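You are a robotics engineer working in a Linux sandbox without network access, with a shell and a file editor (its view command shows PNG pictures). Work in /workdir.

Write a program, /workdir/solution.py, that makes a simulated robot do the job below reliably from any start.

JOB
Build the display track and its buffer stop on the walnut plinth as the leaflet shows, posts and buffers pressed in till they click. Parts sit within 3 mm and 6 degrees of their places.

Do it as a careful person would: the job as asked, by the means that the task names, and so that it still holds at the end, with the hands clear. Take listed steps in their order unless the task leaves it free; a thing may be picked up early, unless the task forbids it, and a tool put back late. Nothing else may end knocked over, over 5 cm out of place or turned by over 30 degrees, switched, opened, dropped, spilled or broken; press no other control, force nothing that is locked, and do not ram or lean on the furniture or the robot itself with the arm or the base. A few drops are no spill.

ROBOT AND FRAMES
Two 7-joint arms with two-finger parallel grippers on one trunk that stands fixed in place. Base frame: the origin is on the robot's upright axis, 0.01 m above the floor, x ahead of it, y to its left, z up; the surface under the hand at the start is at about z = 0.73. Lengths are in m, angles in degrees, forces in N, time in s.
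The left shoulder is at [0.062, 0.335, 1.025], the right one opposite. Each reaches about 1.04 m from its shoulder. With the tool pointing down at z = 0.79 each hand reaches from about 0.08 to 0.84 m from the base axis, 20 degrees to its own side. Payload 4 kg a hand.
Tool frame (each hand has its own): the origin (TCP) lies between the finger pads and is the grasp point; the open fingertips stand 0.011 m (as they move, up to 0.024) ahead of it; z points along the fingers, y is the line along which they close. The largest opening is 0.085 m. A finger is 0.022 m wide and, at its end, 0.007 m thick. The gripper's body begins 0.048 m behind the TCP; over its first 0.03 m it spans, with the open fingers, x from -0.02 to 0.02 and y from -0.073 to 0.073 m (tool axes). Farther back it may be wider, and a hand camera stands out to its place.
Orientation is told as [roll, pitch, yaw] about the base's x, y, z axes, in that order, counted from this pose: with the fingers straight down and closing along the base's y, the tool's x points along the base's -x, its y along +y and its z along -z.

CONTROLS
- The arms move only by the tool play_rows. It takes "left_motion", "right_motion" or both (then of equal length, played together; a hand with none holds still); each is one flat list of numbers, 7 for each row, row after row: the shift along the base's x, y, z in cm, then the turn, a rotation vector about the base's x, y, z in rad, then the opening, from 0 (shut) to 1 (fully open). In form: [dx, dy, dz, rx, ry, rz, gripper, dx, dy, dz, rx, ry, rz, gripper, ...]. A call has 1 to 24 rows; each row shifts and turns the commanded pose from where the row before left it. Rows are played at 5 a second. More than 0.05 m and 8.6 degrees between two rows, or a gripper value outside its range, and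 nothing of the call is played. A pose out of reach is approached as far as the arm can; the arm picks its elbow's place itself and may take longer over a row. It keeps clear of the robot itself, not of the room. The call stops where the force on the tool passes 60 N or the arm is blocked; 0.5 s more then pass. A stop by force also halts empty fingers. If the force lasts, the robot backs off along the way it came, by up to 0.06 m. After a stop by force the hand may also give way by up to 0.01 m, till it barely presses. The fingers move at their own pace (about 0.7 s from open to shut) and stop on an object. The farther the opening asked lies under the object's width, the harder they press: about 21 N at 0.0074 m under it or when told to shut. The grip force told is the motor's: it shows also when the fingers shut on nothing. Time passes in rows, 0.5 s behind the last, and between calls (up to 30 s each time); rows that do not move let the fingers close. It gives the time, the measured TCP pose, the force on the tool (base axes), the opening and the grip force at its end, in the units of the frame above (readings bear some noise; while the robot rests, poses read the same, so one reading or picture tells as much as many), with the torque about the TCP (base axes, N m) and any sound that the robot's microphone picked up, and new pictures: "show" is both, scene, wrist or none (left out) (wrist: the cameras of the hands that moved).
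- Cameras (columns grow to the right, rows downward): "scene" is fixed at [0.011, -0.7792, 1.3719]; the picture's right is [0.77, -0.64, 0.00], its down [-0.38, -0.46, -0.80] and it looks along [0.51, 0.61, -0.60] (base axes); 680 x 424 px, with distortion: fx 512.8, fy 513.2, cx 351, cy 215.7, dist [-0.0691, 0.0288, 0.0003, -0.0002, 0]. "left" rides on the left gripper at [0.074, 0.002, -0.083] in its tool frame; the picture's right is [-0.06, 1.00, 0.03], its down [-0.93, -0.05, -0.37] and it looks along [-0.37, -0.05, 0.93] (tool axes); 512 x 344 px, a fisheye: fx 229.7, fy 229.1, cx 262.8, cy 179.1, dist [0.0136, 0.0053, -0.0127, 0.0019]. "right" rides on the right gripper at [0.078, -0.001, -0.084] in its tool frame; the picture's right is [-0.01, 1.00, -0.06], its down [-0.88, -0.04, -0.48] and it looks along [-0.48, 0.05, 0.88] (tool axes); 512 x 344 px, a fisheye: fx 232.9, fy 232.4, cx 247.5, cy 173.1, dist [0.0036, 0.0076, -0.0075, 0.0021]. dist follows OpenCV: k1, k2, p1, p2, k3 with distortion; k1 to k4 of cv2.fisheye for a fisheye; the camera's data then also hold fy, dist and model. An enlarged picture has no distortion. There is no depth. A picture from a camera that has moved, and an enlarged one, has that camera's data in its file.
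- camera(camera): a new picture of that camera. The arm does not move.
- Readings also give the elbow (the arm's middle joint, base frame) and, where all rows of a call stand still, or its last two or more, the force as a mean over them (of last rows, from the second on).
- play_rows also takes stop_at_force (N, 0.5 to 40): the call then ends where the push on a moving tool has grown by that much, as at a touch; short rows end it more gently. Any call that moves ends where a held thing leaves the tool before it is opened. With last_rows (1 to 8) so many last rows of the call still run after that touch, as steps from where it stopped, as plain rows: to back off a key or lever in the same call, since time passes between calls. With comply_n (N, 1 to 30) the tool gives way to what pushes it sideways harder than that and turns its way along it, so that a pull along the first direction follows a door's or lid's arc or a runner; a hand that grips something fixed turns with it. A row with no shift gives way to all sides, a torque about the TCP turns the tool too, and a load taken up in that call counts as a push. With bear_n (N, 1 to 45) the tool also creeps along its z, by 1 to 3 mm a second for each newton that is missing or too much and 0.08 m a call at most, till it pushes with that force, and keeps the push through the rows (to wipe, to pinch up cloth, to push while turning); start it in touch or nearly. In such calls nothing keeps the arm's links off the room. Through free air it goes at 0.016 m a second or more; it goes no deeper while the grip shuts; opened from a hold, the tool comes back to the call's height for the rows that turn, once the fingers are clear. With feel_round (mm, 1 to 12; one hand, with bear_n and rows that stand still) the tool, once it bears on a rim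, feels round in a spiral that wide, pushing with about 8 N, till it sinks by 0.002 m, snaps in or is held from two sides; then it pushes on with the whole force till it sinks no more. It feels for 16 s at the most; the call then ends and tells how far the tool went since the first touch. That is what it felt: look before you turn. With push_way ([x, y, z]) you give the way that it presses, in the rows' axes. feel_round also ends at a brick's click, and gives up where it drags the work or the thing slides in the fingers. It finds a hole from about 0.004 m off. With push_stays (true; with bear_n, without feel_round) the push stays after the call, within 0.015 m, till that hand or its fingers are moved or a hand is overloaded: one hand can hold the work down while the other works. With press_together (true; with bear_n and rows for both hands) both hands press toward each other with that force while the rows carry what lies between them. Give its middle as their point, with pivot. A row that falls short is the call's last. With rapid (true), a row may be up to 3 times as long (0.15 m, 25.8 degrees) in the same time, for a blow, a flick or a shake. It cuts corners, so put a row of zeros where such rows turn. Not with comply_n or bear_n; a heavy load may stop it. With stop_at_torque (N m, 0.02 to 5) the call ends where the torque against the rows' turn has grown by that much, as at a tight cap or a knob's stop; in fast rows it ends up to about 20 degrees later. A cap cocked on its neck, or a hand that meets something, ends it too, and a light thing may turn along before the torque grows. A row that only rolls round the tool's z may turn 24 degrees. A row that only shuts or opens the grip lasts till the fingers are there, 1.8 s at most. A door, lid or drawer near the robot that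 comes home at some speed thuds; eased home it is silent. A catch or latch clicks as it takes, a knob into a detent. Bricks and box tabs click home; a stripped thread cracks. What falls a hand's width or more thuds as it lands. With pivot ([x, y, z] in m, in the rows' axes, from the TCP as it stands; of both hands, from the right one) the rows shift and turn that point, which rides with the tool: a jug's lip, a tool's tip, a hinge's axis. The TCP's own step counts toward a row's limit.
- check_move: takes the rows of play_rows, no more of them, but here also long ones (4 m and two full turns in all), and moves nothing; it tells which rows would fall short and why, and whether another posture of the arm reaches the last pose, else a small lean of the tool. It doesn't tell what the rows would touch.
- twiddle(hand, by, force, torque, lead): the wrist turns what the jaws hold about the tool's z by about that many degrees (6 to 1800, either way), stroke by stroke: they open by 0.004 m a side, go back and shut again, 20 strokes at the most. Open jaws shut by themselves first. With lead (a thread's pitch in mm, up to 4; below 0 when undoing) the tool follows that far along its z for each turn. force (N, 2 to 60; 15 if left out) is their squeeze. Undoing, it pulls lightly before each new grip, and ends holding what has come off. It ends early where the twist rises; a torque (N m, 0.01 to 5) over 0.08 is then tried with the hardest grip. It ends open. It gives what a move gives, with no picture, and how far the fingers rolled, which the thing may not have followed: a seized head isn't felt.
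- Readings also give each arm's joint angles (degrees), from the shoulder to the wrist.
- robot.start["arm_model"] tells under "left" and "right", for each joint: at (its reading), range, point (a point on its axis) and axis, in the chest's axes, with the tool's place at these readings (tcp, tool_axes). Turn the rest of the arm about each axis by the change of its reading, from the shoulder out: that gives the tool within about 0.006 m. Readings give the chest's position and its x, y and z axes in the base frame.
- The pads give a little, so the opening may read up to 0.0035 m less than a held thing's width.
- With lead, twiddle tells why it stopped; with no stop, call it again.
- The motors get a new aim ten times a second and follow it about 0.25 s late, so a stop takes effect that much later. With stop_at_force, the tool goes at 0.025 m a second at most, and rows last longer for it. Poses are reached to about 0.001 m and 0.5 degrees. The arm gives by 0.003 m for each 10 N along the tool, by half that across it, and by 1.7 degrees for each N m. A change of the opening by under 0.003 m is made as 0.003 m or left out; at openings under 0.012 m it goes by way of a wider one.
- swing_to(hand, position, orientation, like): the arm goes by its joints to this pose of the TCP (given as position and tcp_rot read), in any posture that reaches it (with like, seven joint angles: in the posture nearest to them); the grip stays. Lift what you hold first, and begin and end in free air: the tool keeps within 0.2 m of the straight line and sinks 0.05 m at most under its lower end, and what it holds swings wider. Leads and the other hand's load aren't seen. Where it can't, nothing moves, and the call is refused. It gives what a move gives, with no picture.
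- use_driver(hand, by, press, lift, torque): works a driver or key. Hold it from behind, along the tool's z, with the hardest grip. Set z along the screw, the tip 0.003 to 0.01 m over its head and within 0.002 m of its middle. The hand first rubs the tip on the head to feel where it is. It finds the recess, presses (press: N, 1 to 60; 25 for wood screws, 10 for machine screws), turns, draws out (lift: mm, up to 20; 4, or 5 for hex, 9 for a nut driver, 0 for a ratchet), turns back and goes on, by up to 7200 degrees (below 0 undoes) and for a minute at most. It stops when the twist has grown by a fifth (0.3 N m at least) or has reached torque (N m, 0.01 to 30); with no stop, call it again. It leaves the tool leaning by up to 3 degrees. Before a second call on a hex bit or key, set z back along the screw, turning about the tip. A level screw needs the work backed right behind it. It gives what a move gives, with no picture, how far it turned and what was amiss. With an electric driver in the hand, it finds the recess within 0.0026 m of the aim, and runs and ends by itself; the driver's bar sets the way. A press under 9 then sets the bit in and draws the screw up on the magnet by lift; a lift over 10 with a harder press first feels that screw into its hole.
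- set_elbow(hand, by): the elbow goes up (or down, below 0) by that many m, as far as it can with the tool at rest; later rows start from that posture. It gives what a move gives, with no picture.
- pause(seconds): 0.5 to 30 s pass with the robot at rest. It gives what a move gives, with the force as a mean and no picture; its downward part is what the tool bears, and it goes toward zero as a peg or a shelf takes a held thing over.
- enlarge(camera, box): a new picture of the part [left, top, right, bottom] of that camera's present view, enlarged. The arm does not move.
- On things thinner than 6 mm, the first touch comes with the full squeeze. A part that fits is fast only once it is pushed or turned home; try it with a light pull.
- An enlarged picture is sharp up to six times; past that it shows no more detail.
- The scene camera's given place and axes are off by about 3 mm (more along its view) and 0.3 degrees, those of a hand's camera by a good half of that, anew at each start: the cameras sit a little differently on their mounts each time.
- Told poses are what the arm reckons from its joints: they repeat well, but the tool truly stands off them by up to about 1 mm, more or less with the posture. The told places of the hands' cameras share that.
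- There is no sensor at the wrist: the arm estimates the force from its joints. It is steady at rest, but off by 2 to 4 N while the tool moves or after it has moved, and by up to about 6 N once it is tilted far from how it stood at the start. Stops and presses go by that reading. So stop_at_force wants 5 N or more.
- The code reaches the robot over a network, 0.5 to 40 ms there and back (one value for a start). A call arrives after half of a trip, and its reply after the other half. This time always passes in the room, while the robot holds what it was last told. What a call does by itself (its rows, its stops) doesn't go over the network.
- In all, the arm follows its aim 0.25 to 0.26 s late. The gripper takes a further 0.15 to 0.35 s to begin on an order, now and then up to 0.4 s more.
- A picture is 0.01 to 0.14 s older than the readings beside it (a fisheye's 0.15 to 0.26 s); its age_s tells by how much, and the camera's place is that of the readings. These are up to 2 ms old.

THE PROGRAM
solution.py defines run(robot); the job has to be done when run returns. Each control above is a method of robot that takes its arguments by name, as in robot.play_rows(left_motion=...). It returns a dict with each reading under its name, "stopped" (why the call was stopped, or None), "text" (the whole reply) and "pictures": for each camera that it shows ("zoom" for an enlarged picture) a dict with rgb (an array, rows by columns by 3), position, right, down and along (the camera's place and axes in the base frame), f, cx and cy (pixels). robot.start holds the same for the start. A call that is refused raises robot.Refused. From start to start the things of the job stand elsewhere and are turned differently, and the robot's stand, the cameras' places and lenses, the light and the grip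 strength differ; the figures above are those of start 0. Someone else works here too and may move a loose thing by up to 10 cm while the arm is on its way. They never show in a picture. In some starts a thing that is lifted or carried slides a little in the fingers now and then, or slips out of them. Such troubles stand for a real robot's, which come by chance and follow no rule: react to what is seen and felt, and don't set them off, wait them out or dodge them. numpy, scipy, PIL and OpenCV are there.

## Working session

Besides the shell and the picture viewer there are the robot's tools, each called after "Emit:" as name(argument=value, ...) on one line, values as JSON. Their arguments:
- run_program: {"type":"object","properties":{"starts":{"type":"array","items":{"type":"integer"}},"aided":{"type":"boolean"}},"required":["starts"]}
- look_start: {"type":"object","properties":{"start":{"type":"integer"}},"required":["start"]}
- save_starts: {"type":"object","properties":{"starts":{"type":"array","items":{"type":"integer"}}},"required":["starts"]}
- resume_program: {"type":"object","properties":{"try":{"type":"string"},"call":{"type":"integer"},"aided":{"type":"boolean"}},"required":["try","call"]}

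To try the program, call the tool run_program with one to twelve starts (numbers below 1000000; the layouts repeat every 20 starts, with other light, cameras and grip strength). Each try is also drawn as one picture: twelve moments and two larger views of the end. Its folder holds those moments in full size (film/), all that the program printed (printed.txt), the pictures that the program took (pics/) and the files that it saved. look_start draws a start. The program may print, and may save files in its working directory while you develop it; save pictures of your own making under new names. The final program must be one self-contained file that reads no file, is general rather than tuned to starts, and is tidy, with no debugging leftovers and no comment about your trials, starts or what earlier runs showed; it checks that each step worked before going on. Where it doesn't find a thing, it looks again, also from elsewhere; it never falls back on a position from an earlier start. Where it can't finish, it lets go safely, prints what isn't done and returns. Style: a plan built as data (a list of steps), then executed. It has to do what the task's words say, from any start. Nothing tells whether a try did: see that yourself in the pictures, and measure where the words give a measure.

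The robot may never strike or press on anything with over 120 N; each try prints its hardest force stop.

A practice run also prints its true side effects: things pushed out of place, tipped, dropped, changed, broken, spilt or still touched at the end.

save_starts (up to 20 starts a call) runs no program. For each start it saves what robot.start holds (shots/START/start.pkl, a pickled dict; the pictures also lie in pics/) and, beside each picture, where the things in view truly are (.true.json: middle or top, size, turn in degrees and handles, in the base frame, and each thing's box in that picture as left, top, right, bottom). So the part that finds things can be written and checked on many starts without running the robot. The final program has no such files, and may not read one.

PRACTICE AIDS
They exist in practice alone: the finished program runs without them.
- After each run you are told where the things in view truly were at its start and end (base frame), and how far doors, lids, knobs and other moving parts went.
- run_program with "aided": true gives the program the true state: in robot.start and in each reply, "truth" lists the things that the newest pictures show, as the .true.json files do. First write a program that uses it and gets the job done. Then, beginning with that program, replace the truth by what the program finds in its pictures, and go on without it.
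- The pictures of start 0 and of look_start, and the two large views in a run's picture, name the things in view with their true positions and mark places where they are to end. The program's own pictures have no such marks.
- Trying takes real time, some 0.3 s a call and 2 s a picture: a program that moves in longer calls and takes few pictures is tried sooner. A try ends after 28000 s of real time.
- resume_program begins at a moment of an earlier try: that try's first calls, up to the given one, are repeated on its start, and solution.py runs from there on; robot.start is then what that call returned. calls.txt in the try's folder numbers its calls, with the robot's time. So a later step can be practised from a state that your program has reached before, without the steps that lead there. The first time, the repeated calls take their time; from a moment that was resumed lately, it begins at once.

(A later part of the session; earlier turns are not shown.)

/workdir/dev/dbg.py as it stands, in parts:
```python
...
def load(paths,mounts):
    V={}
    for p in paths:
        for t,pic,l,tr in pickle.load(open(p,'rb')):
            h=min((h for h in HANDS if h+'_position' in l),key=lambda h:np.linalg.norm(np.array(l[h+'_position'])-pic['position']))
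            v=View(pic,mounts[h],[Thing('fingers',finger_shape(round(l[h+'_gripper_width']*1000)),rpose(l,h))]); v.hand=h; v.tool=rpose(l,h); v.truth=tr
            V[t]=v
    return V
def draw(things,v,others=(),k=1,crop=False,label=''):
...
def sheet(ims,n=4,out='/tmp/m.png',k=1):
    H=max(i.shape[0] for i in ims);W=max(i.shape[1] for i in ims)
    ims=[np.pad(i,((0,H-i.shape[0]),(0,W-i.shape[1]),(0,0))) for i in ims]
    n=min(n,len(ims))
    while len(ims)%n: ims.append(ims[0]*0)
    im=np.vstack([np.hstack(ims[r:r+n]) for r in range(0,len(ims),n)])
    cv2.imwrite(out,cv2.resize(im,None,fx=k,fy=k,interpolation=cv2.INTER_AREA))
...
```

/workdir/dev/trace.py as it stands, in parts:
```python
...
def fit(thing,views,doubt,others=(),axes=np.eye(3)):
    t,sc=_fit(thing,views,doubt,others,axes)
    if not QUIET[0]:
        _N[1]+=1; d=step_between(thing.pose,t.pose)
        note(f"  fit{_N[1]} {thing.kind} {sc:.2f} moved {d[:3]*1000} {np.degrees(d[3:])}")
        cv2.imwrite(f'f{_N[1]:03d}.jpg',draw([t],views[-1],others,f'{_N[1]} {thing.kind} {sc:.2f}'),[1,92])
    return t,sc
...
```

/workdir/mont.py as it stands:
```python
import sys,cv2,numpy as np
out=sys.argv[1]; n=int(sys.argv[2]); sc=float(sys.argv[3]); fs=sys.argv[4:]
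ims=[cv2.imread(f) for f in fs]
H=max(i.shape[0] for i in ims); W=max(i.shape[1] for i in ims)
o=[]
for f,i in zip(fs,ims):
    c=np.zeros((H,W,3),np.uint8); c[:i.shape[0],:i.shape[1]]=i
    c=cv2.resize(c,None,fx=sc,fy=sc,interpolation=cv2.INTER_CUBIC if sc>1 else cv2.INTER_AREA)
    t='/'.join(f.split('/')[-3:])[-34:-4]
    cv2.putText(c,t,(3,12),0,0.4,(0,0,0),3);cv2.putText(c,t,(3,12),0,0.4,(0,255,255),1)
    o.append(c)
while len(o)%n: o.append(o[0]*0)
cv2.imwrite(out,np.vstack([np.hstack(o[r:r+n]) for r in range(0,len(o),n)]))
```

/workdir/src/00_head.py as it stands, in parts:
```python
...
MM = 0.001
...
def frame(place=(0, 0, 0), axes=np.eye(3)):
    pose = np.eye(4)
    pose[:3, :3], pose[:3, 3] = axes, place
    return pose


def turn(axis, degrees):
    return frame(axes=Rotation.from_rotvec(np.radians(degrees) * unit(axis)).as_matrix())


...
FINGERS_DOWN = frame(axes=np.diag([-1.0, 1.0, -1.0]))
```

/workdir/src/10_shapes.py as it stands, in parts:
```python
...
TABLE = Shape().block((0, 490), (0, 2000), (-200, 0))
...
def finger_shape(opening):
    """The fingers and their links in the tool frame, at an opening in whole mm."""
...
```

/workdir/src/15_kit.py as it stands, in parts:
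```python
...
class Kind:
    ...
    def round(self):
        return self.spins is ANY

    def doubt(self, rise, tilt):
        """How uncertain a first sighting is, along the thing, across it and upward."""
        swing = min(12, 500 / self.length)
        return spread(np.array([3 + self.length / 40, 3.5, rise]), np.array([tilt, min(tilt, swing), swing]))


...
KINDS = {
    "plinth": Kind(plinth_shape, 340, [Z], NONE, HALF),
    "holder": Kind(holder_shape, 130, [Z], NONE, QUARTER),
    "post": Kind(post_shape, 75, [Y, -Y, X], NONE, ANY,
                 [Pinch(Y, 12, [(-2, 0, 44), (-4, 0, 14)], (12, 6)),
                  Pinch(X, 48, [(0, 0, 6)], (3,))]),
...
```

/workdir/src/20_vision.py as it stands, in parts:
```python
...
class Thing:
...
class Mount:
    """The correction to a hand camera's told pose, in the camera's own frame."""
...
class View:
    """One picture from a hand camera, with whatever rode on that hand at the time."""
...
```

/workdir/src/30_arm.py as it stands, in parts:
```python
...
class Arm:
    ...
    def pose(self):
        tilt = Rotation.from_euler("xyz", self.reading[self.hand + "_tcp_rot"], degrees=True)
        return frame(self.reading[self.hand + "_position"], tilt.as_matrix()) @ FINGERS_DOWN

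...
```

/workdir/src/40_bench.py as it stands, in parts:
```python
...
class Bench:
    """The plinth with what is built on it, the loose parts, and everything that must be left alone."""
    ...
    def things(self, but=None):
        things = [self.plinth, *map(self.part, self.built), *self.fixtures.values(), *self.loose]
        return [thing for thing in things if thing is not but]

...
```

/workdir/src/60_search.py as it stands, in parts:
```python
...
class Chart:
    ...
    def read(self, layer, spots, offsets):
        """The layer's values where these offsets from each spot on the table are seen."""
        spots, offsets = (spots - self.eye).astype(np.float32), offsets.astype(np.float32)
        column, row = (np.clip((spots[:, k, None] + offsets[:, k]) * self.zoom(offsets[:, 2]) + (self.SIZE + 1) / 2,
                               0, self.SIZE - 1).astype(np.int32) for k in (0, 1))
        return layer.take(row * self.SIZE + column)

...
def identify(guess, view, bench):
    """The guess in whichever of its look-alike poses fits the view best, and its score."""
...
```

Emit:
run_program(starts=[0,1,2,3,4,5,6,7], aided=true)

```text
start 0: the program ran to its end; ended at 115 s after 136 calls; force stops 0; side effects: none; picture: runs/011_start0/film.png
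truly, at the start (base frame, m): walnut track plinth middle [0.501, -0.116, 0.741], turned -98.0 degrees; oak sleeper middle [0.406, 0.111, 0.738], turned -100.0 degrees; oak sleeper middle [0.481, 0.221, 0.738], turned -37.0 degrees; oak sleeper middle [0.532, 0.307, 0.738], turned 94.0 degrees; oak sleeper middle [0.369, 0.214, 0.738], turned 47.0 degrees; oak sleeper middle [0.399, 0.286, 0.738], turned 75.0 degrees; oak sleeper middle [0.722, 0.139, 0.738], turned 98.0 degrees; black rail middle [0.365, -0.056, 0.746], turned -98.0 degrees; black rail middle [0.404, -0.067, 0.746], turned -98.0 degrees; red stop beam middle [0.385, -0.458, 0.737], turned -43.0 degrees; brass stop lantern middle [0.708, -0.364, 0.75], turned -35.0 degrees; buffer stop post middle [0.49, -0.368, 0.777], turned 78.0 degrees; buffer stop post middle [0.548, -0.38, 0.777], turned 78.0 degrees; black buffer middle [0.443, -0.328, 0.739], turned 60.0 degrees; black buffer middle [0.334, -0.277, 0.739], turned -116.0 degrees; buffer parts holder middle [0.513, -0.403, 0.738], turned -102.0 degrees
truly, at the end (base frame, m): walnut track plinth middle [0.501, -0.116, 0.741], turned -98.0 degrees; oak sleeper middle [0.406, 0.111, 0.738], turned -100.0 degrees; oak sleeper middle [0.481, 0.221, 0.738], turned -37.0 degrees; oak sleeper middle [0.532, 0.307, 0.738], turned 94.0 degrees; oak sleeper middle [0.369, 0.214, 0.738], turned 47.0 degrees; oak sleeper middle [0.399, 0.286, 0.738], turned 75.0 degrees; oak sleeper middle [0.722, 0.139, 0.738], turned 98.0 degrees; black rail middle [0.365, -0.056, 0.746], turned -98.0 degrees; black rail middle [0.404, -0.067, 0.746], turned -98.0 degrees; red stop beam middle [0.385, -0.458, 0.737], turned -43.0 degrees; brass stop lantern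 middle [0.708, -0.364, 0.75], turned -35.0 degrees; buffer stop post middle [0.49, -0.368, 0.777], turned 78.0 degrees; buffer stop post middle [0.548, -0.38, 0.777], turned 78.0 degrees; black buffer middle [0.443, -0.328, 0.739], turned 60.0 degrees; black buffer middle [0.334, -0.277, 0.739], turned -116.0 degrees; display track leaflet middle [0.705, -0.13, 0.854], turned -92.0 degrees

start 1: the program ran to its end; ended at 82 s after 94 calls; force stops 0; side effects: none; picture: runs/011_start1/film.png
truly, at the start (base frame, m): walnut track plinth middle [0.439, 0.038, 0.744], turned -78.0 degrees; oak sleeper middle [0.538, 0.383, 0.742], turned 32.0 degrees; oak sleeper middle [0.309, 0.286, 0.742], turned -125.0 degrees; oak sleeper middle [0.279, 0.472, 0.742], turned 73.0 degrees; oak sleeper middle [0.396, 0.41, 0.742], turned -7.0 degrees; oak sleeper middle [0.523, 0.463, 0.742], turned 89.0 degrees; oak sleeper middle [0.455, 0.282, 0.742], turned 39.0 degrees; black rail middle [0.3, 0.04, 0.749], turned -73.0 degrees; black rail middle [0.334, 0.051, 0.749], turned -73.0 degrees; red stop beam middle [0.412, -0.31, 0.741], turned 15.0 degrees; brass stop lantern middle [0.339, -0.108, 0.752], turned -72.0 degrees; buffer stop post middle [0.52, -0.215, 0.777], turned 101.0 degrees; buffer stop post middle [0.573, -0.205, 0.777], turned 101.0 degrees; black buffer middle [0.435, -0.178, 0.742], turned -110.0 degrees; black buffer middle [0.634, -0.309, 0.742], turned 161.0 degrees; buffer parts holder middle [0.552, -0.236, 0.742], turned -79.0 degrees
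truly, at the end (base frame, m): walnut track plinth middle [0.439, 0.038, 0.744], turned -78.0 degrees; oak sleeper middle [0.538, 0.383, 0.742], turned 32.0 degrees; oak sleeper middle [0.309, 0.286, 0.742], turned -125.0 degrees; oak sleeper middle [0.279, 0.472, 0.742], turned 73.0 degrees; oak sleeper middle [0.396, 0.41, 0.742], turned -7.0 degrees; oak sleeper middle [0.523, 0.463, 0.742], turned 89.0 degrees; oak sleeper middle [0.455, 0.282, 0.742], turned 39.0 degrees; black rail middle [0.3, 0.04, 0.749], turned -73.0 degrees; black rail middle [0.334, 0.051, 0.749], turned -73.0 degrees; red stop beam middle [0.412, -0.31, 0.741], turned 15.0 degrees; brass stop lantern middle [0.339, -0.108, 0.752], turned -72.0 degrees; buffer stop post middle [0.52, -0.215, 0.777], turned 101.0 degrees; buffer stop post middle [0.573, -0.205, 0.777], turned 101.0 degrees; black buffer middle [0.435, -0.178, 0.742], turned -110.0 degrees; black buffer middle [0.634, -0.309, 0.742], turned 161.0 degrees; display track leaflet middle [0.648, 0.074, 0.866], turned -79.0 degrees

start 2: the program ran to its end; ended at 126 s after 137 calls; force stops 0; side effects: none; picture: runs/011_start2/film.png
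truly, at the start (base frame, m): walnut track plinth middle [0.598, 0.121, 0.759], turned -79.0 degrees; oak sleeper middle [0.529, 0.376, 0.757], turned -156.0 degrees; oak sleeper middle [0.528, -0.151, 0.757], turned -143.0 degrees; oak sleeper middle [0.424, 0.377, 0.757], turned -89.0 degrees; oak sleeper middle [0.39, 0.466, 0.757], turned -79.0 degrees; oak sleeper middle [0.519, 0.497, 0.757], turned 113.0 degrees; oak sleeper middle [0.712, 0.378, 0.757], turned -76.0 degrees; black rail middle [0.445, 0.049, 0.764], turned -70.0 degrees; black rail middle [0.482, 0.063, 0.764], turned -70.0 degrees; red stop beam middle [0.68, 0.456, 0.756], turned 6.0 degrees; brass stop lantern middle [0.848, -0.12, 0.768], turned -137.0 degrees; buffer stop post middle [0.646, -0.194, 0.795], turned 109.0 degrees; buffer stop post middle [0.701, -0.175, 0.795], turned 109.0 degrees; black buffer middle [0.604, -0.264, 0.757], turned -17.0 degrees; black buffer middle [0.544, -0.255, 0.757], turned 67.0 degrees; grooved rail holder middle [0.463, 0.056, 0.755], turned -70.0 degrees
truly, at the end (base frame, m): walnut track plinth middle [0.598, 0.121, 0.759], turned -79.0 degrees; oak sleeper middle [0.529, 0.376, 0.757], turned -156.0 degrees; oak sleeper middle [0.528, -0.151, 0.757], turned -143.0 degrees; oak sleeper middle [0.424, 0.377, 0.757], turned -89.0 degrees; oak sleeper middle [0.39, 0.466, 0.757], turned -79.0 degrees; oak sleeper middle [0.519, 0.497, 0.757], turned 113.0 degrees; oak sleeper middle [0.712, 0.378, 0.757], turned -76.0 degrees; black rail middle [0.445, 0.049, 0.764], turned -70.0 degrees; black rail middle [0.482, 0.063, 0.764], turned -70.0 degrees; red stop beam middle [0.68, 0.456, 0.756], turned 6.0 degrees; brass stop lantern middle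 [0.848, -0.12, 0.768], turned -137.0 degrees; buffer stop post middle [0.646, -0.194, 0.795], turned 109.0 degrees; buffer stop post middle [0.701, -0.175, 0.795], turned 109.0 degrees; black buffer middle [0.604, -0.264, 0.757], turned -17.0 degrees; black buffer middle [0.544, -0.255, 0.757], turned 67.0 degrees; grooved rail holder middle [0.463, 0.056, 0.755], turned -70.0 degrees

start 3: the program ran to its end; ended at 89 s after 87 calls; force stops 0; side effects: none; picture: runs/011_start3/film.png
truly, at the start (base frame, m): walnut track plinth middle [0.582, 0.114, 0.744], turned -83.0 degrees; oak sleeper middle [0.532, 0.519, 0.742], turned 2.0 degrees; oak sleeper middle [0.621, 0.555, 0.742], turned -174.0 degrees; oak sleeper middle [0.662, 0.502, 0.742], turned 9.0 degrees; oak sleeper middle [0.75, 0.331, 0.742], turned -86.0 degrees; oak sleeper middle [0.527, 0.382, 0.742], turned -50.0 degrees; oak sleeper middle [0.417, 0.497, 0.742], turned -9.0 degrees; black rail middle [0.419, 0.079, 0.749], turned -85.0 degrees; black rail middle [0.457, 0.082, 0.749], turned -85.0 degrees; red stop beam middle [0.454, -0.252, 0.741], turned -46.0 degrees; brass stop lantern middle [0.705, -0.296, 0.752], turned -145.0 degrees; buffer stop post middle [0.631, -0.16, 0.779], turned 76.0 degrees; buffer stop post middle [0.686, -0.173, 0.779], turned 76.0 degrees; black buffer middle [0.549, -0.26, 0.742], turned 152.0 degrees; black buffer middle [0.512, -0.135, 0.742], turned 88.0 degrees; buffer parts holder middle [0.652, -0.194, 0.742], turned -104.0 degrees
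truly, at the end (base frame, m): walnut track plinth middle [0.582, 0.114, 0.744], turned -83.0 degrees; oak sleeper middle [0.532, 0.519, 0.742], turned 2.0 degrees; oak sleeper middle [0.621, 0.555, 0.742], turned -174.0 degrees; oak sleeper middle [0.662, 0.502, 0.742], turned 9.0 degrees; oak sleeper middle [0.75, 0.331, 0.742], turned -86.0 degrees; oak sleeper middle [0.527, 0.382, 0.742], turned -50.0 degrees; oak sleeper middle [0.417, 0.497, 0.742], turned -9.0 degrees; black rail middle [0.419, 0.079, 0.749], turned -85.0 degrees; black rail middle [0.457, 0.082, 0.749], turned -85.0 degrees; red stop beam middle [0.454, -0.252, 0.741], turned -46.0 degrees; brass stop lantern middle [0.705, -0.296, 0.752], turned -145.0 degrees; buffer stop post middle [0.631, -0.16, 0.779], turned 76.0 degrees; buffer stop post middle [0.686, -0.173, 0.779], turned 76.0 degrees; black buffer middle [0.549, -0.26, 0.742], turned 152.0 degrees; black buffer middle [0.512, -0.135, 0.742], turned 88.0 degrees; grooved rail holder middle [0.438, 0.081, 0.74], turned -85.0 degrees

start 4: the program ran to its end; ended at 109 s after 123 calls; force stops 0; side effects: none; picture: runs/011_start4/film.png
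truly, at the start (base frame, m): walnut track plinth middle [0.65, -0.141, 0.754], turned -97.0 degrees; oak sleeper middle [0.581, 0.145, 0.752], turned 83.0 degrees; oak sleeper middle [0.586, 0.1, 0.752], turned 90.0 degrees; oak sleeper middle [0.674, 0.223, 0.752], turned 59.0 degrees; oak sleeper middle [0.721, 0.104, 0.752], turned -117.0 degrees; oak sleeper middle [0.802, 0.211, 0.752], turned 124.0 degrees; oak sleeper middle [0.693, 0.346, 0.752], turned -101.0 degrees; black rail middle [0.505, -0.057, 0.759], turned -103.0 degrees; black rail middle [0.543, -0.065, 0.759], turned -103.0 degrees; red stop beam middle [0.424, -0.423, 0.751], turned -89.0 degrees; brass stop lantern middle [0.822, -0.407, 0.763], turned 61.0 degrees; buffer stop post middle [0.532, -0.392, 0.789], turned 66.0 degrees; buffer stop post middle [0.584, -0.415, 0.789], turned 66.0 degrees; black buffer middle [0.764, -0.513, 0.752], turned -127.0 degrees; black buffer middle [0.666, -0.351, 0.752], turned -141.0 degrees; buffer parts holder middle [0.547, -0.429, 0.752], turned -114.0 degrees
truly, at the end (base frame, m): walnut track plinth middle [0.65, -0.141, 0.754], turned -97.0 degrees; oak sleeper middle [0.581, 0.145, 0.752], turned 83.0 degrees; oak sleeper middle [0.586, 0.1, 0.752], turned 90.0 degrees; oak sleeper middle [0.674, 0.223, 0.752], turned 59.0 degrees; oak sleeper middle [0.721, 0.104, 0.752], turned -117.0 degrees; oak sleeper middle [0.802, 0.211, 0.752], turned 124.0 degrees; oak sleeper middle [0.693, 0.346, 0.752], turned -101.0 degrees; black rail middle [0.505, -0.057, 0.759], turned -103.0 degrees; black rail middle [0.543, -0.065, 0.759], turned -103.0 degrees; red stop beam middle [0.424, -0.423, 0.751], turned -89.0 degrees; brass stop lantern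 middle [0.822, -0.407, 0.763], turned 61.0 degrees; buffer stop post middle [0.532, -0.392, 0.789], turned 66.0 degrees; buffer stop post middle [0.584, -0.415, 0.789], turned 66.0 degrees; black buffer middle [0.764, -0.513, 0.752], turned -127.0 degrees; black buffer middle [0.666, -0.351, 0.752], turned -141.0 degrees; buffer parts holder middle [0.547, -0.429, 0.752], turned -114.0 degrees

start 5: the program ran to its end; ended at 127 s after 141 calls; force stops 0; side effects: none; picture: runs/011_start5/film.png
truly, at the start (base frame, m): walnut track plinth middle [0.544, 0.127, 0.748], turned -76.0 degrees; oak sleeper middle [0.405, 0.362, 0.746], turned 25.0 degrees; oak sleeper middle [0.347, 0.36, 0.746], turned 37.0 degrees; oak sleeper middle [0.52, 0.533, 0.746], turned -125.0 degrees; oak sleeper middle [0.355, 0.537, 0.746], turned -65.0 degrees; oak sleeper middle [0.573, 0.456, 0.746], turned -45.0 degrees; oak sleeper middle [0.471, -0.16, 0.746], turned 77.0 degrees; black rail middle [0.629, 0.145, 0.747], turned 104.0 degrees; black rail middle [0.426, 0.126, 0.753], turned -86.0 degrees; red stop beam middle [0.382, 0.481, 0.745], turned -155.0 degrees; brass stop lantern middle [0.714, -0.076, 0.756], turned 102.0 degrees; buffer stop post middle [0.584, -0.14, 0.781], turned 104.0 degrees; buffer stop post middle [0.636, -0.127, 0.781], turned 105.0 degrees; black buffer middle [0.505, -0.063, 0.746], turned 6.0 degrees; black buffer middle [0.706, -0.131, 0.746], turned -50.0 degrees; walnut valve chest middle [0.486, 0.68, 0.758], turned -48.0 degrees
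truly, at the end (base frame, m): walnut track plinth middle [0.544, 0.127, 0.748], turned -76.0 degrees; oak sleeper middle [0.405, 0.362, 0.746], turned 25.0 degrees; oak sleeper middle [0.347, 0.36, 0.746], turned 37.0 degrees; oak sleeper middle [0.52, 0.533, 0.746], turned -125.0 degrees; oak sleeper middle [0.355, 0.537, 0.746], turned -65.0 degrees; oak sleeper middle [0.573, 0.456, 0.746], turned -45.0 degrees; oak sleeper middle [0.471, -0.16, 0.746], turned 77.0 degrees; black rail middle [0.629, 0.145, 0.747], turned 104.0 degrees; black rail middle [0.426, 0.126, 0.753], turned -86.0 degrees; red stop beam middle [0.382, 0.481, 0.745], turned -155.0 degrees; brass stop lantern middle [0.714, -0.076, 0.756], turned 102.0 degrees; buffer stop post middle [0.584, -0.14, 0.781], turned 104.0 degrees; buffer stop post middle [0.636, -0.127, 0.781], turned 105.0 degrees; black buffer middle [0.505, -0.063, 0.746], turned 6.0 degrees; black buffer middle [0.706, -0.131, 0.746], turned -50.0 degrees; display track leaflet middle [0.734, 0.187, 0.869], turned -78.0 degrees

start 6: the program ran to its end; ended at 108 s after 120 calls; force stops 0; side effects: none; picture: runs/011_start6/film.png
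truly, at the start (base frame, m): walnut track plinth middle [0.526, 0.06, 0.754], turned -86.0 degrees; oak sleeper middle [0.405, 0.326, 0.752], turned -87.0 degrees; oak sleeper middle [0.446, 0.259, 0.752], turned 77.0 degrees; oak sleeper middle [0.343, 0.422, 0.752], turned -178.0 degrees; oak sleeper middle [0.486, 0.537, 0.752], turned -75.0 degrees; oak sleeper middle [0.653, 0.383, 0.752], turned -81.0 degrees; oak sleeper middle [0.541, 0.403, 0.752], turned 19.0 degrees; black rail middle [0.309, 0.098, 0.753], turned 94.0 degrees; black rail middle [0.404, 0.085, 0.758], turned -76.0 degrees; red stop beam middle [0.386, -0.174, 0.751], turned -111.0 degrees; brass stop lantern middle [0.382, -0.074, 0.762], turned 97.0 degrees; buffer stop post middle [0.61, -0.189, 0.786], turned 67.0 degrees; buffer stop post middle [0.658, -0.209, 0.786], turned 67.0 degrees; black buffer middle [0.474, -0.229, 0.752], turned -11.0 degrees; black buffer middle [0.45, -0.308, 0.752], turned -162.0 degrees; grooved rail holder middle [0.387, 0.08, 0.75], turned -76.0 degrees
truly, at the end (base frame, m): walnut track plinth middle [0.526, 0.06, 0.754], turned -86.0 degrees; oak sleeper middle [0.405, 0.326, 0.752], turned -87.0 degrees; oak sleeper middle [0.446, 0.259, 0.752], turned 77.0 degrees; oak sleeper middle [0.343, 0.422, 0.752], turned -178.0 degrees; oak sleeper middle [0.486, 0.537, 0.752], turned -75.0 degrees; oak sleeper middle [0.653, 0.383, 0.752], turned -81.0 degrees; oak sleeper middle [0.541, 0.403, 0.752], turned 19.0 degrees; black rail middle [0.309, 0.098, 0.753], turned 94.0 degrees; black rail middle [0.404, 0.085, 0.758], turned -76.0 degrees; red stop beam middle [0.386, -0.174, 0.751], turned -111.0 degrees; brass stop lantern middle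 [0.382, -0.074, 0.762], turned 97.0 degrees; buffer stop post middle [0.61, -0.189, 0.786], turned 67.0 degrees; buffer stop post middle [0.658, -0.209, 0.786], turned 67.0 degrees; black buffer middle [0.474, -0.229, 0.752], turned -11.0 degrees; black buffer middle [0.45, -0.308, 0.752], turned -162.0 degrees; display track leaflet middle [0.699, 0.106, 0.869], turned -86.0 degrees

start 7: the program ran to its end; ended at 72 s after 71 calls; force stops 0; side effects: none; picture: runs/011_start7/film.png
truly, at the start (base frame, m): walnut track plinth middle [0.581, 0.1, 0.749], turned -89.0 degrees; oak sleeper middle [0.507, 0.563, 0.747], turned 53.0 degrees; oak sleeper middle [0.448, 0.332, 0.747], turned -79.0 degrees; oak sleeper middle [0.541, 0.413, 0.747], turned -92.0 degrees; oak sleeper middle [0.597, 0.345, 0.747], turned -68.0 degrees; oak sleeper middle [0.712, 0.508, 0.747], turned -166.0 degrees; oak sleeper middle [0.432, 0.403, 0.747], turned 141.0 degrees; black rail middle [0.436, 0.055, 0.754], turned -86.0 degrees; black rail middle [0.476, 0.058, 0.754], turned -86.0 degrees; red stop beam middle [0.632, -0.319, 0.746], turned -1.0 degrees; brass stop lantern middle [0.512, -0.13, 0.758], turned -164.0 degrees; buffer stop post middle [0.622, -0.173, 0.785], turned 103.0 degrees; buffer stop post middle [0.679, -0.16, 0.785], turned 103.0 degrees; black buffer middle [0.727, -0.113, 0.747], turned 148.0 degrees; black buffer middle [0.605, -0.091, 0.747], turned 94.0 degrees; grooved rail holder middle [0.456, 0.057, 0.745], turned -86.0 degrees
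truly, at the end (base frame, m): walnut track plinth middle [0.581, 0.1, 0.749], turned -89.0 degrees; oak sleeper middle [0.507, 0.563, 0.747], turned 53.0 degrees; oak sleeper middle [0.448, 0.332, 0.747], turned -79.0 degrees; oak sleeper middle [0.541, 0.413, 0.747], turned -92.0 degrees; oak sleeper middle [0.597, 0.345, 0.747], turned -68.0 degrees; oak sleeper middle [0.712, 0.508, 0.747], turned -166.0 degrees; oak sleeper middle [0.432, 0.403, 0.747], turned 141.0 degrees; black rail middle [0.436, 0.055, 0.754], turned -86.0 degrees; black rail middle [0.476, 0.058, 0.754], turned -86.0 degrees; red stop beam middle [0.632, -0.319, 0.746], turned -1.0 degrees; brass stop lantern middle [0.512, -0.13, 0.758], turned -164.0 degrees; buffer stop post middle [0.622, -0.173, 0.785], turned 103.0 degrees; buffer stop post middle [0.679, -0.16, 0.785], turned 103.0 degrees; black buffer middle [0.605, -0.091, 0.747], turned 94.0 degrees; black pin cap middle [0.397, 0.606, 0.746], turned -36.0 degrees; black pin cap middle [0.355, 0.578, 0.746], turned -81.0 degrees
```

```bash
cd /workdir; for i in 0 1 2 3 4 5 6 7; do f=runs/011_start$i/trace.txt; grep -E "^(DONE|suppressed|Trace|plinth|.*Error)" $f | sed 's/np.float64//g' | cut -c1-230; grep ^leaflet $f | tail -1; done; python3 - <<'E'
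import glob,re,collections
R=collections.defaultdict(list)
for f in glob.glob('runs/011_*/trace.txt'):
    for l in open(f):
        if l.startswith('J '):
            w=l.split(); d0,d=float(w[8]),float(w[10]); R[(w[1],w[2],'true' if d<4 else 'near' if d0<25 else 'false')].append(int(float(w[6])*100))
for k in sorted(R): print(k,len(R[k]),sorted(R[k]) if k[2]!='false' else sorted(R[k])[-14:])
E
```

```text
plinth 0.7314622307996658 [(0.43), (0.42), (0.46), (0.51), (0.53), (0.48), (0.38), (0.37), (0.24), (0.27), (0.43), (0.77)]
DONE {'rail': 2} 1.0597603094588763 [ 501.72 -115.64  750.57] [ -0.08   0.01 -98.4 ] [196.  438.   21.2] [ -0.08   0.01 -96.75] [([0.501, -0.116, 0.741], 1.0558823529411763, -98.0)] 139.17903017997742 37.059036108
leaflet 0.7935823188194852 0.0009800000000000002 [309.2  429.81   1.52] [-0.03  0.75 -0.16]
plinth 0.6996252997988147 [(0.57), (0.51), (0.52), (0.74), (0.36), (0.36), (0.49), (0.41), (0.36), (0.68), (0.36), (0.39)]
DONE {} 0.9632343341808142 [439.19  37.91 752.9 ] [ -0.08  -0.02 -77.9 ] [172.   428.    19.26] [ -0.08  -0.02 -88.25] [([0.439, 0.038, 0.744], 0.9588235294117646, -78.0)] 104.6373839378357 27.115130632
leaflet 0.7912568889365225 0.0010500000000000004 [287.13 426.01   1.19] [0.05 0.45 0.68]
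plinth 0.5491177446254519 [(0.32), (0.29), (0.31), (0.32), (0.51), (0.51), (0.34), (0.33), (0.39), (0.34), (0.51), (0.57)]
DONE {} 1.0396423813667337 [613.16 124.13 768.5 ] [  0.16  -0.07 -79.24] [234.   457.    20.79] [  0.16  -0.07 -92.75] [([0.598, 0.121, 0.759], 1.038235294117647, -79.0)] 147.07702803611755 36.028842658
leaflet 0.7739777166087176 0.0009800000000000002 [311.18 457.76   0.6 ] [-0.01  0.59 -1.77]
plinth 0.6617011289911096 [(0.33), (0.34), (0.48), (0.74), (0.38), (0.72), (0.43), (0.48), (0.39), (0.63), (0.38), (0.39)]
DONE {} 1.0105703412009195 [582.4  114.48 753.5 ] [  0.06  -0.01 -83.  ] [177.   439.    20.21] [  0.06  -0.01 -89.25] [([0.582, 0.114, 0.744], 1.0088235294117647, -83.0)] 95.64331340789795 21.687438129
leaflet 0.6459695083480816 0.0009900000000000002 [278.07 412.07   0.27] [ 0.28  0.37 -2.16]
plinth 0.6046681684122313 [(0.44), (0.44), (0.51), (0.44), (0.52), (0.49), (0.26), (0.24), (0.24), (0.22), (0.32), (0.58)]
suppressed the left hand has no free way
plinth 0.6425037967642375 [(0.42), (0.39), (0.5), (0.69), (0.51), (0.58), (0.33), (0.31), (0.32), (0.3), (0.47), (0.66)]
suppressed the left hand has no free way
plinth 0.6767663042378802 [(0.4), (0.42), (0.57), (0.45), (0.3), (0.27), (0.31), (0.35), (0.37), (0.59), (0.32), (0.3)]
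suppressed the left hand has no free way
Traceback (most recent call last):
leaflet 0.6984008083985352 0.0009600000000000001 [315.92 398.23   0.  ] [ 0.07 -0.01 -0.36]
plinth 0.6308336398878052 [(0.36), (0.45), (0.44), (0.65), (0.35), (0.37), (0.48), (0.44), (0.47), (0.42), (0.4), (0.43)]
DONE {'rail': 1} 0.9515894248221365 [544.84 126.78 757.38] [  0.16  -0.02 -75.8 ] [204.   411.    19.03] [  0.16  -0.02 -87.25] [([0.544, 0.127, 0.748], 0.9529411764705882, -76.0)] 142.826397895813 34.431285715
leaflet 0.7622176816924802 0.0010400000000000001 [306.51 433.15   0.36] [-0.16  0.72  0.1 ]
plinth 0.5365667075605406 [(0.58), (0.49), (0.46), (0.56), (0.42), (0.39), (0.44), (0.42), (0.42), (0.53), (0.47), (0.48)]
DONE {'sleeper': 1} 0.9285757331891954 [522.64 116.32 762.6 ] [-0.23 -0.14 94.09] [223.   450.    18.57] [-0.23 -0.14 90.75] [([0.526, 0.06, 0.754], 0.9294117647058823, -86.0)] 121.27704668045044 27.889404262
leaflet 0.8588629676602378 0.0009900000000000002 [308.78 430.15   1.98] [0.14 1.26 0.32]
plinth 0.7167841508576229 [(0.31), (0.3), (0.49), (0.6), (0.48), (0.76), (0.48), (0.45), (0.45), (0.72), (0.51), (0.48)]
suppressed the leaflet was not found
plinth 0.7412229256862064 [(0.3), (0.31), (0.28), (0.29), (0.6), (0.81), (0.33), (0.33), (0.28), (0.27), (0.54), (0.75)]
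DONE {} 1.0491889748413774 [580.8   99.17 758.78] [ -0.02   0.03 -89.07] [193.   440.    20.98] [ -0.02   0.03 -96.5 ] [([0.581, 0.1, 0.749], 1.0441176470588234, -89.0)] 77.71390724182129 18.894993675
leaflet 0.7959348111546152 0.00102 [307.86 432.94   0.51] [0.06 0.16 0.68]
('beam', 'slot0', 'false') 6 [35, 37, 38, 44, 62, 66]
('beam', 'slot0', 'true') 7 [80, 83, 84, 86, 89, 90, 94]
('buffer', 'slot0', 'false') 7 [19, 26, 26, 28, 28, 28, 31]
('buffer', 'slot0', 'near') 1 [23]
('buffer', 'slot0', 'true') 15 [52, 65, 70, 70, 73, 73, 74, 74, 74, 75, 76, 77, 79, 81, 82]
('holder', 'slot0', 'false') 4 [74, 97, 98, 98]
('holder', 'slot0', 'true') 7 [89, 93, 94, 95, 95, 96, 98]
('lantern', 'slot0', 'false') 8 [20, 23, 28, 32, 33, 38, 40, 49]
('lantern', 'slot0', 'true') 7 [77, 79, 80, 81, 83, 83, 84]
('post', 'slot0', 'false') 3 [30, 34, 37]
('post', 'slot1', 'true') 14 [72, 73, 74, 75, 75, 75, 77, 78, 80, 82, 83, 84, 86, 89]
('rail', 'slot0', 'false') 117 [66, 68, 70, 70, 72, 72, 72, 74, 76, 77, 77, 78, 84, 85]
('rail', 'slot0', 'near') 22 [26, 31, 32, 40, 42, 54, 54, 56, 56, 61, 62, 63, 64, 65, 67, 68, 77, 77, 80, 81, 83, 89]
('rail', 'slot0', 'true') 1 [78]
('rail', 'slot1', 'false') 5 [20, 22, 25, 27, 33]
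('rail', 'slot1', 'near') 4 [45, 56, 64, 70]
('rail', 'slot1', 'true') 10 [64, 69, 71, 71, 71, 73, 74, 75, 75, 78]
('rest', 'slot0', 'false') 25 [25, 27, 27, 27, 28, 28, 28, 28, 31, 34, 34, 40, 47, 57]
('rest', 'slot0', 'true') 9 [51, 56, 60, 61, 63, 63, 64, 81, 88]
('sleeper', 'slot0', 'false') 11 [28, 33, 34, 38, 44, 45, 49, 50, 51, 55, 68]
('sleeper', 'slot0', 'near') 3 [56, 64, 77]
('sleeper', 'slot0', 'true') 41 [72, 73, 75, 75, 79, 80, 81, 81, 82, 82, 82, 82, 83, 83, 83, 83, 84, 84, 84, 84, 86, 86, 86, 86, 86, 86, 86, 86, 87, 87, 87, 88, 88, 89, 89, 90, 93, 96, 96, 96, 98]
```

```bash
cd /workdir && ls runs/011_start2/pics | head -20; cat runs/011_start2/pics/$(ls runs/011_start2/pics | grep json | sed -n 5p) | head -c 700; python3 mont.py /tmp/m.png 3 1 $(for i in 2 3 6; do ls runs/011_start$i/pics/*left.png | sed -n 2p; done) $(for i in 2 3 6; do ls runs/011_start$i/pics/*right.png | sed -n 2p; done)
```

```text
000_left.json
000_left.png
000_right.json
000_right.png
000_scene.json
000_scene.png
005_left.json
005_left.png
007_right.json
007_right.png
014_zoom.json
014_zoom.png
017_zoom.json
017_zoom.png
021_zoom.json
021_zoom.png
024_zoom.json
024_zoom.png
030_zoom.json
030_zoom.png
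{"position": [0.2786, -0.2273, 1.1177], "right": [-0.0129, 0.9992, -0.0375], "down": [0.7615, 0.0341, 0.6472], "along": [0.6479, -0.0201, -0.7614], "f": 223.9, "cx": 250.2, "cy": 169.7, "fy": 223.3, "dist": [0.006, 0.0298, -0.0056, 0.0018], "model": "fisheye", "age_s": 0.164}
```

View /tmp/m.png

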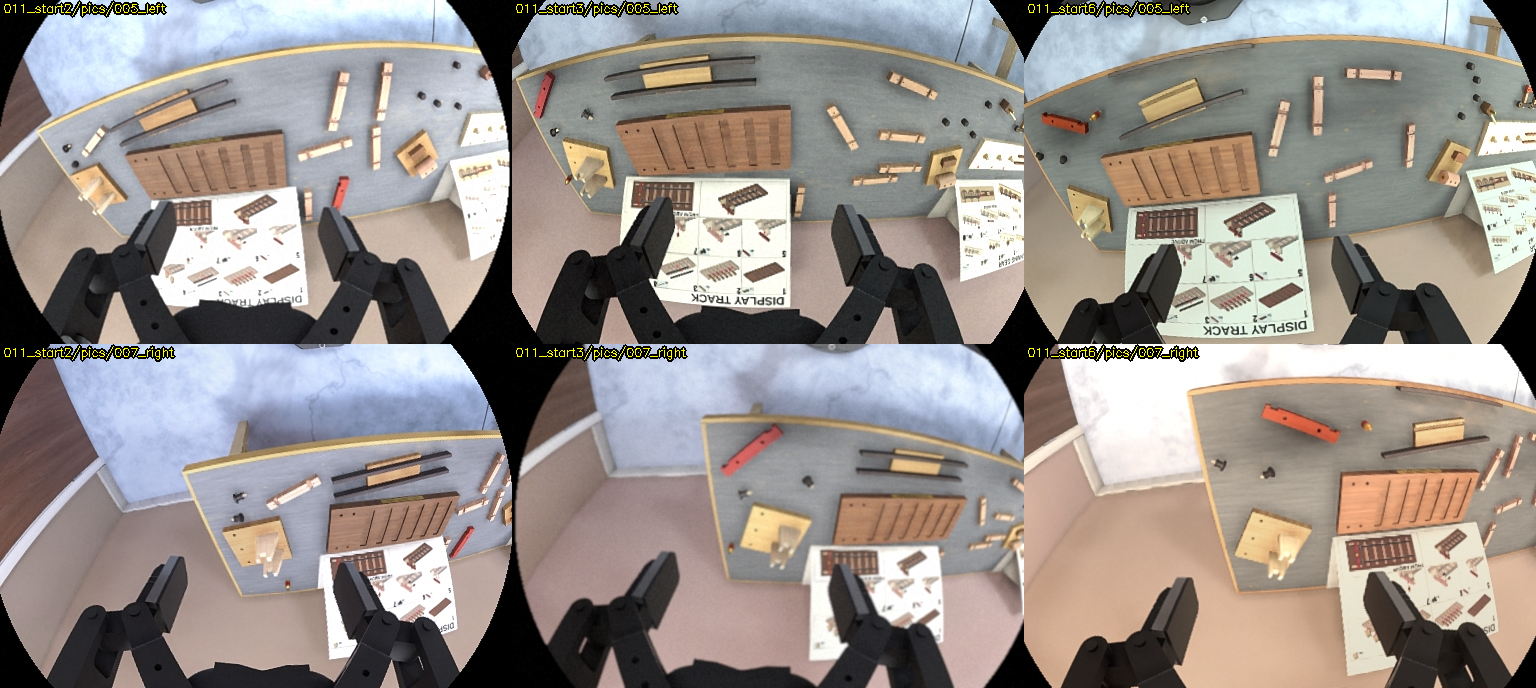

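```bash
cd /workdir && cat >> dev/dbg.py <<'E'
note=lambda *a:None
def unpack(p): return View(p[0],Mount(p[1],.7*MM),[Thing('fingers',finger_shape(85),p[2])])
_SH=lru_cache(None)(lambda k,s:(leaflet_shape if k=='leaflet' else KINDS[k].shape)(s))
_B={}
def seen(paths):
    for p in paths:
        for n,e in enumerate(pickle.load(open(p,'rb'))):
            k=[Thing(a,_SH(a,s),P) for a,P,s in e['known']]
            if p not in _B: _B[p]=Bench(k[0],e['known'][0][2])
            import copy; b=copy.copy(_B[p]); b.plinth=k[0]; b.table=Thing('table',TABLE,e['table']); b.loose=k[1:]
            e.update(b=b,guess=Thing(e['kind'],b.shapes[e['kind']],e['pose']),view=unpack(e['view']),close=unpack(e['close']),tag=p.split('start')[1].split('/')[0]+f'.{n}')
            yield e
def pics(d,pat):
    import json
    for f in sorted(glob.glob(f'{d}/pics/{pat}.json')):
        if '.true' in f or '/000_' in f: continue
        p=json.load(open(f)); p['rgb']=cv2.imread(f[:-4]+'png')[:,:,::-1].copy(); yield p
def firsts(d):
    return [View(next(pics(d,'*_'+h)),Mount(),[Thing('fingers',finger_shape(85),frame((.38,.22*s,1.06))@turn(Y,-15)@FINGERS_DOWN)]) for h,s in(('left',1),('right',-1))]
E
cat > /tmp/a.py <<'E'
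exec(open('dev/dbg.py').read()); ims=[]
for i in (0,1,3,5,7):
  J=[l.split() for l in open(f'runs/011_start{i}/trace.txt') if l.startswith('J ')]
  for e,w in zip(seen([f'runs/011_start{i}/seen.pkl']),J):
    sc,d=float(w[6]),float(w[10])
    if (sc>.6 and d>4 and e['kind']!='holder') or (sc<.6 and float(w[8])<12):
        g,v,b=e['guess'],e['close'],e['b']
        t,s=fit(g,[v],KINDS[g.kind].doubt(1,1),b.things(),g.pose[:3,:3]) if e['slotted'] else identify(g,v,b)
        ims.append(draw([t],v,b.things(),label=f"{e['tag']} {g.kind} slot{int(e['slotted'])} m{e['merit']:.2f} s{s:.2f} d{w[8]}/{d} up{t.pose[2,:3].round(1)}"))
print(len(ims)); sheet(ims[:20],5,k=.7)
E
time python3 - < /tmp/a.py
```

```text
26
real	0m13.645s
user	0m13.358s
sys	0m0.271s
```

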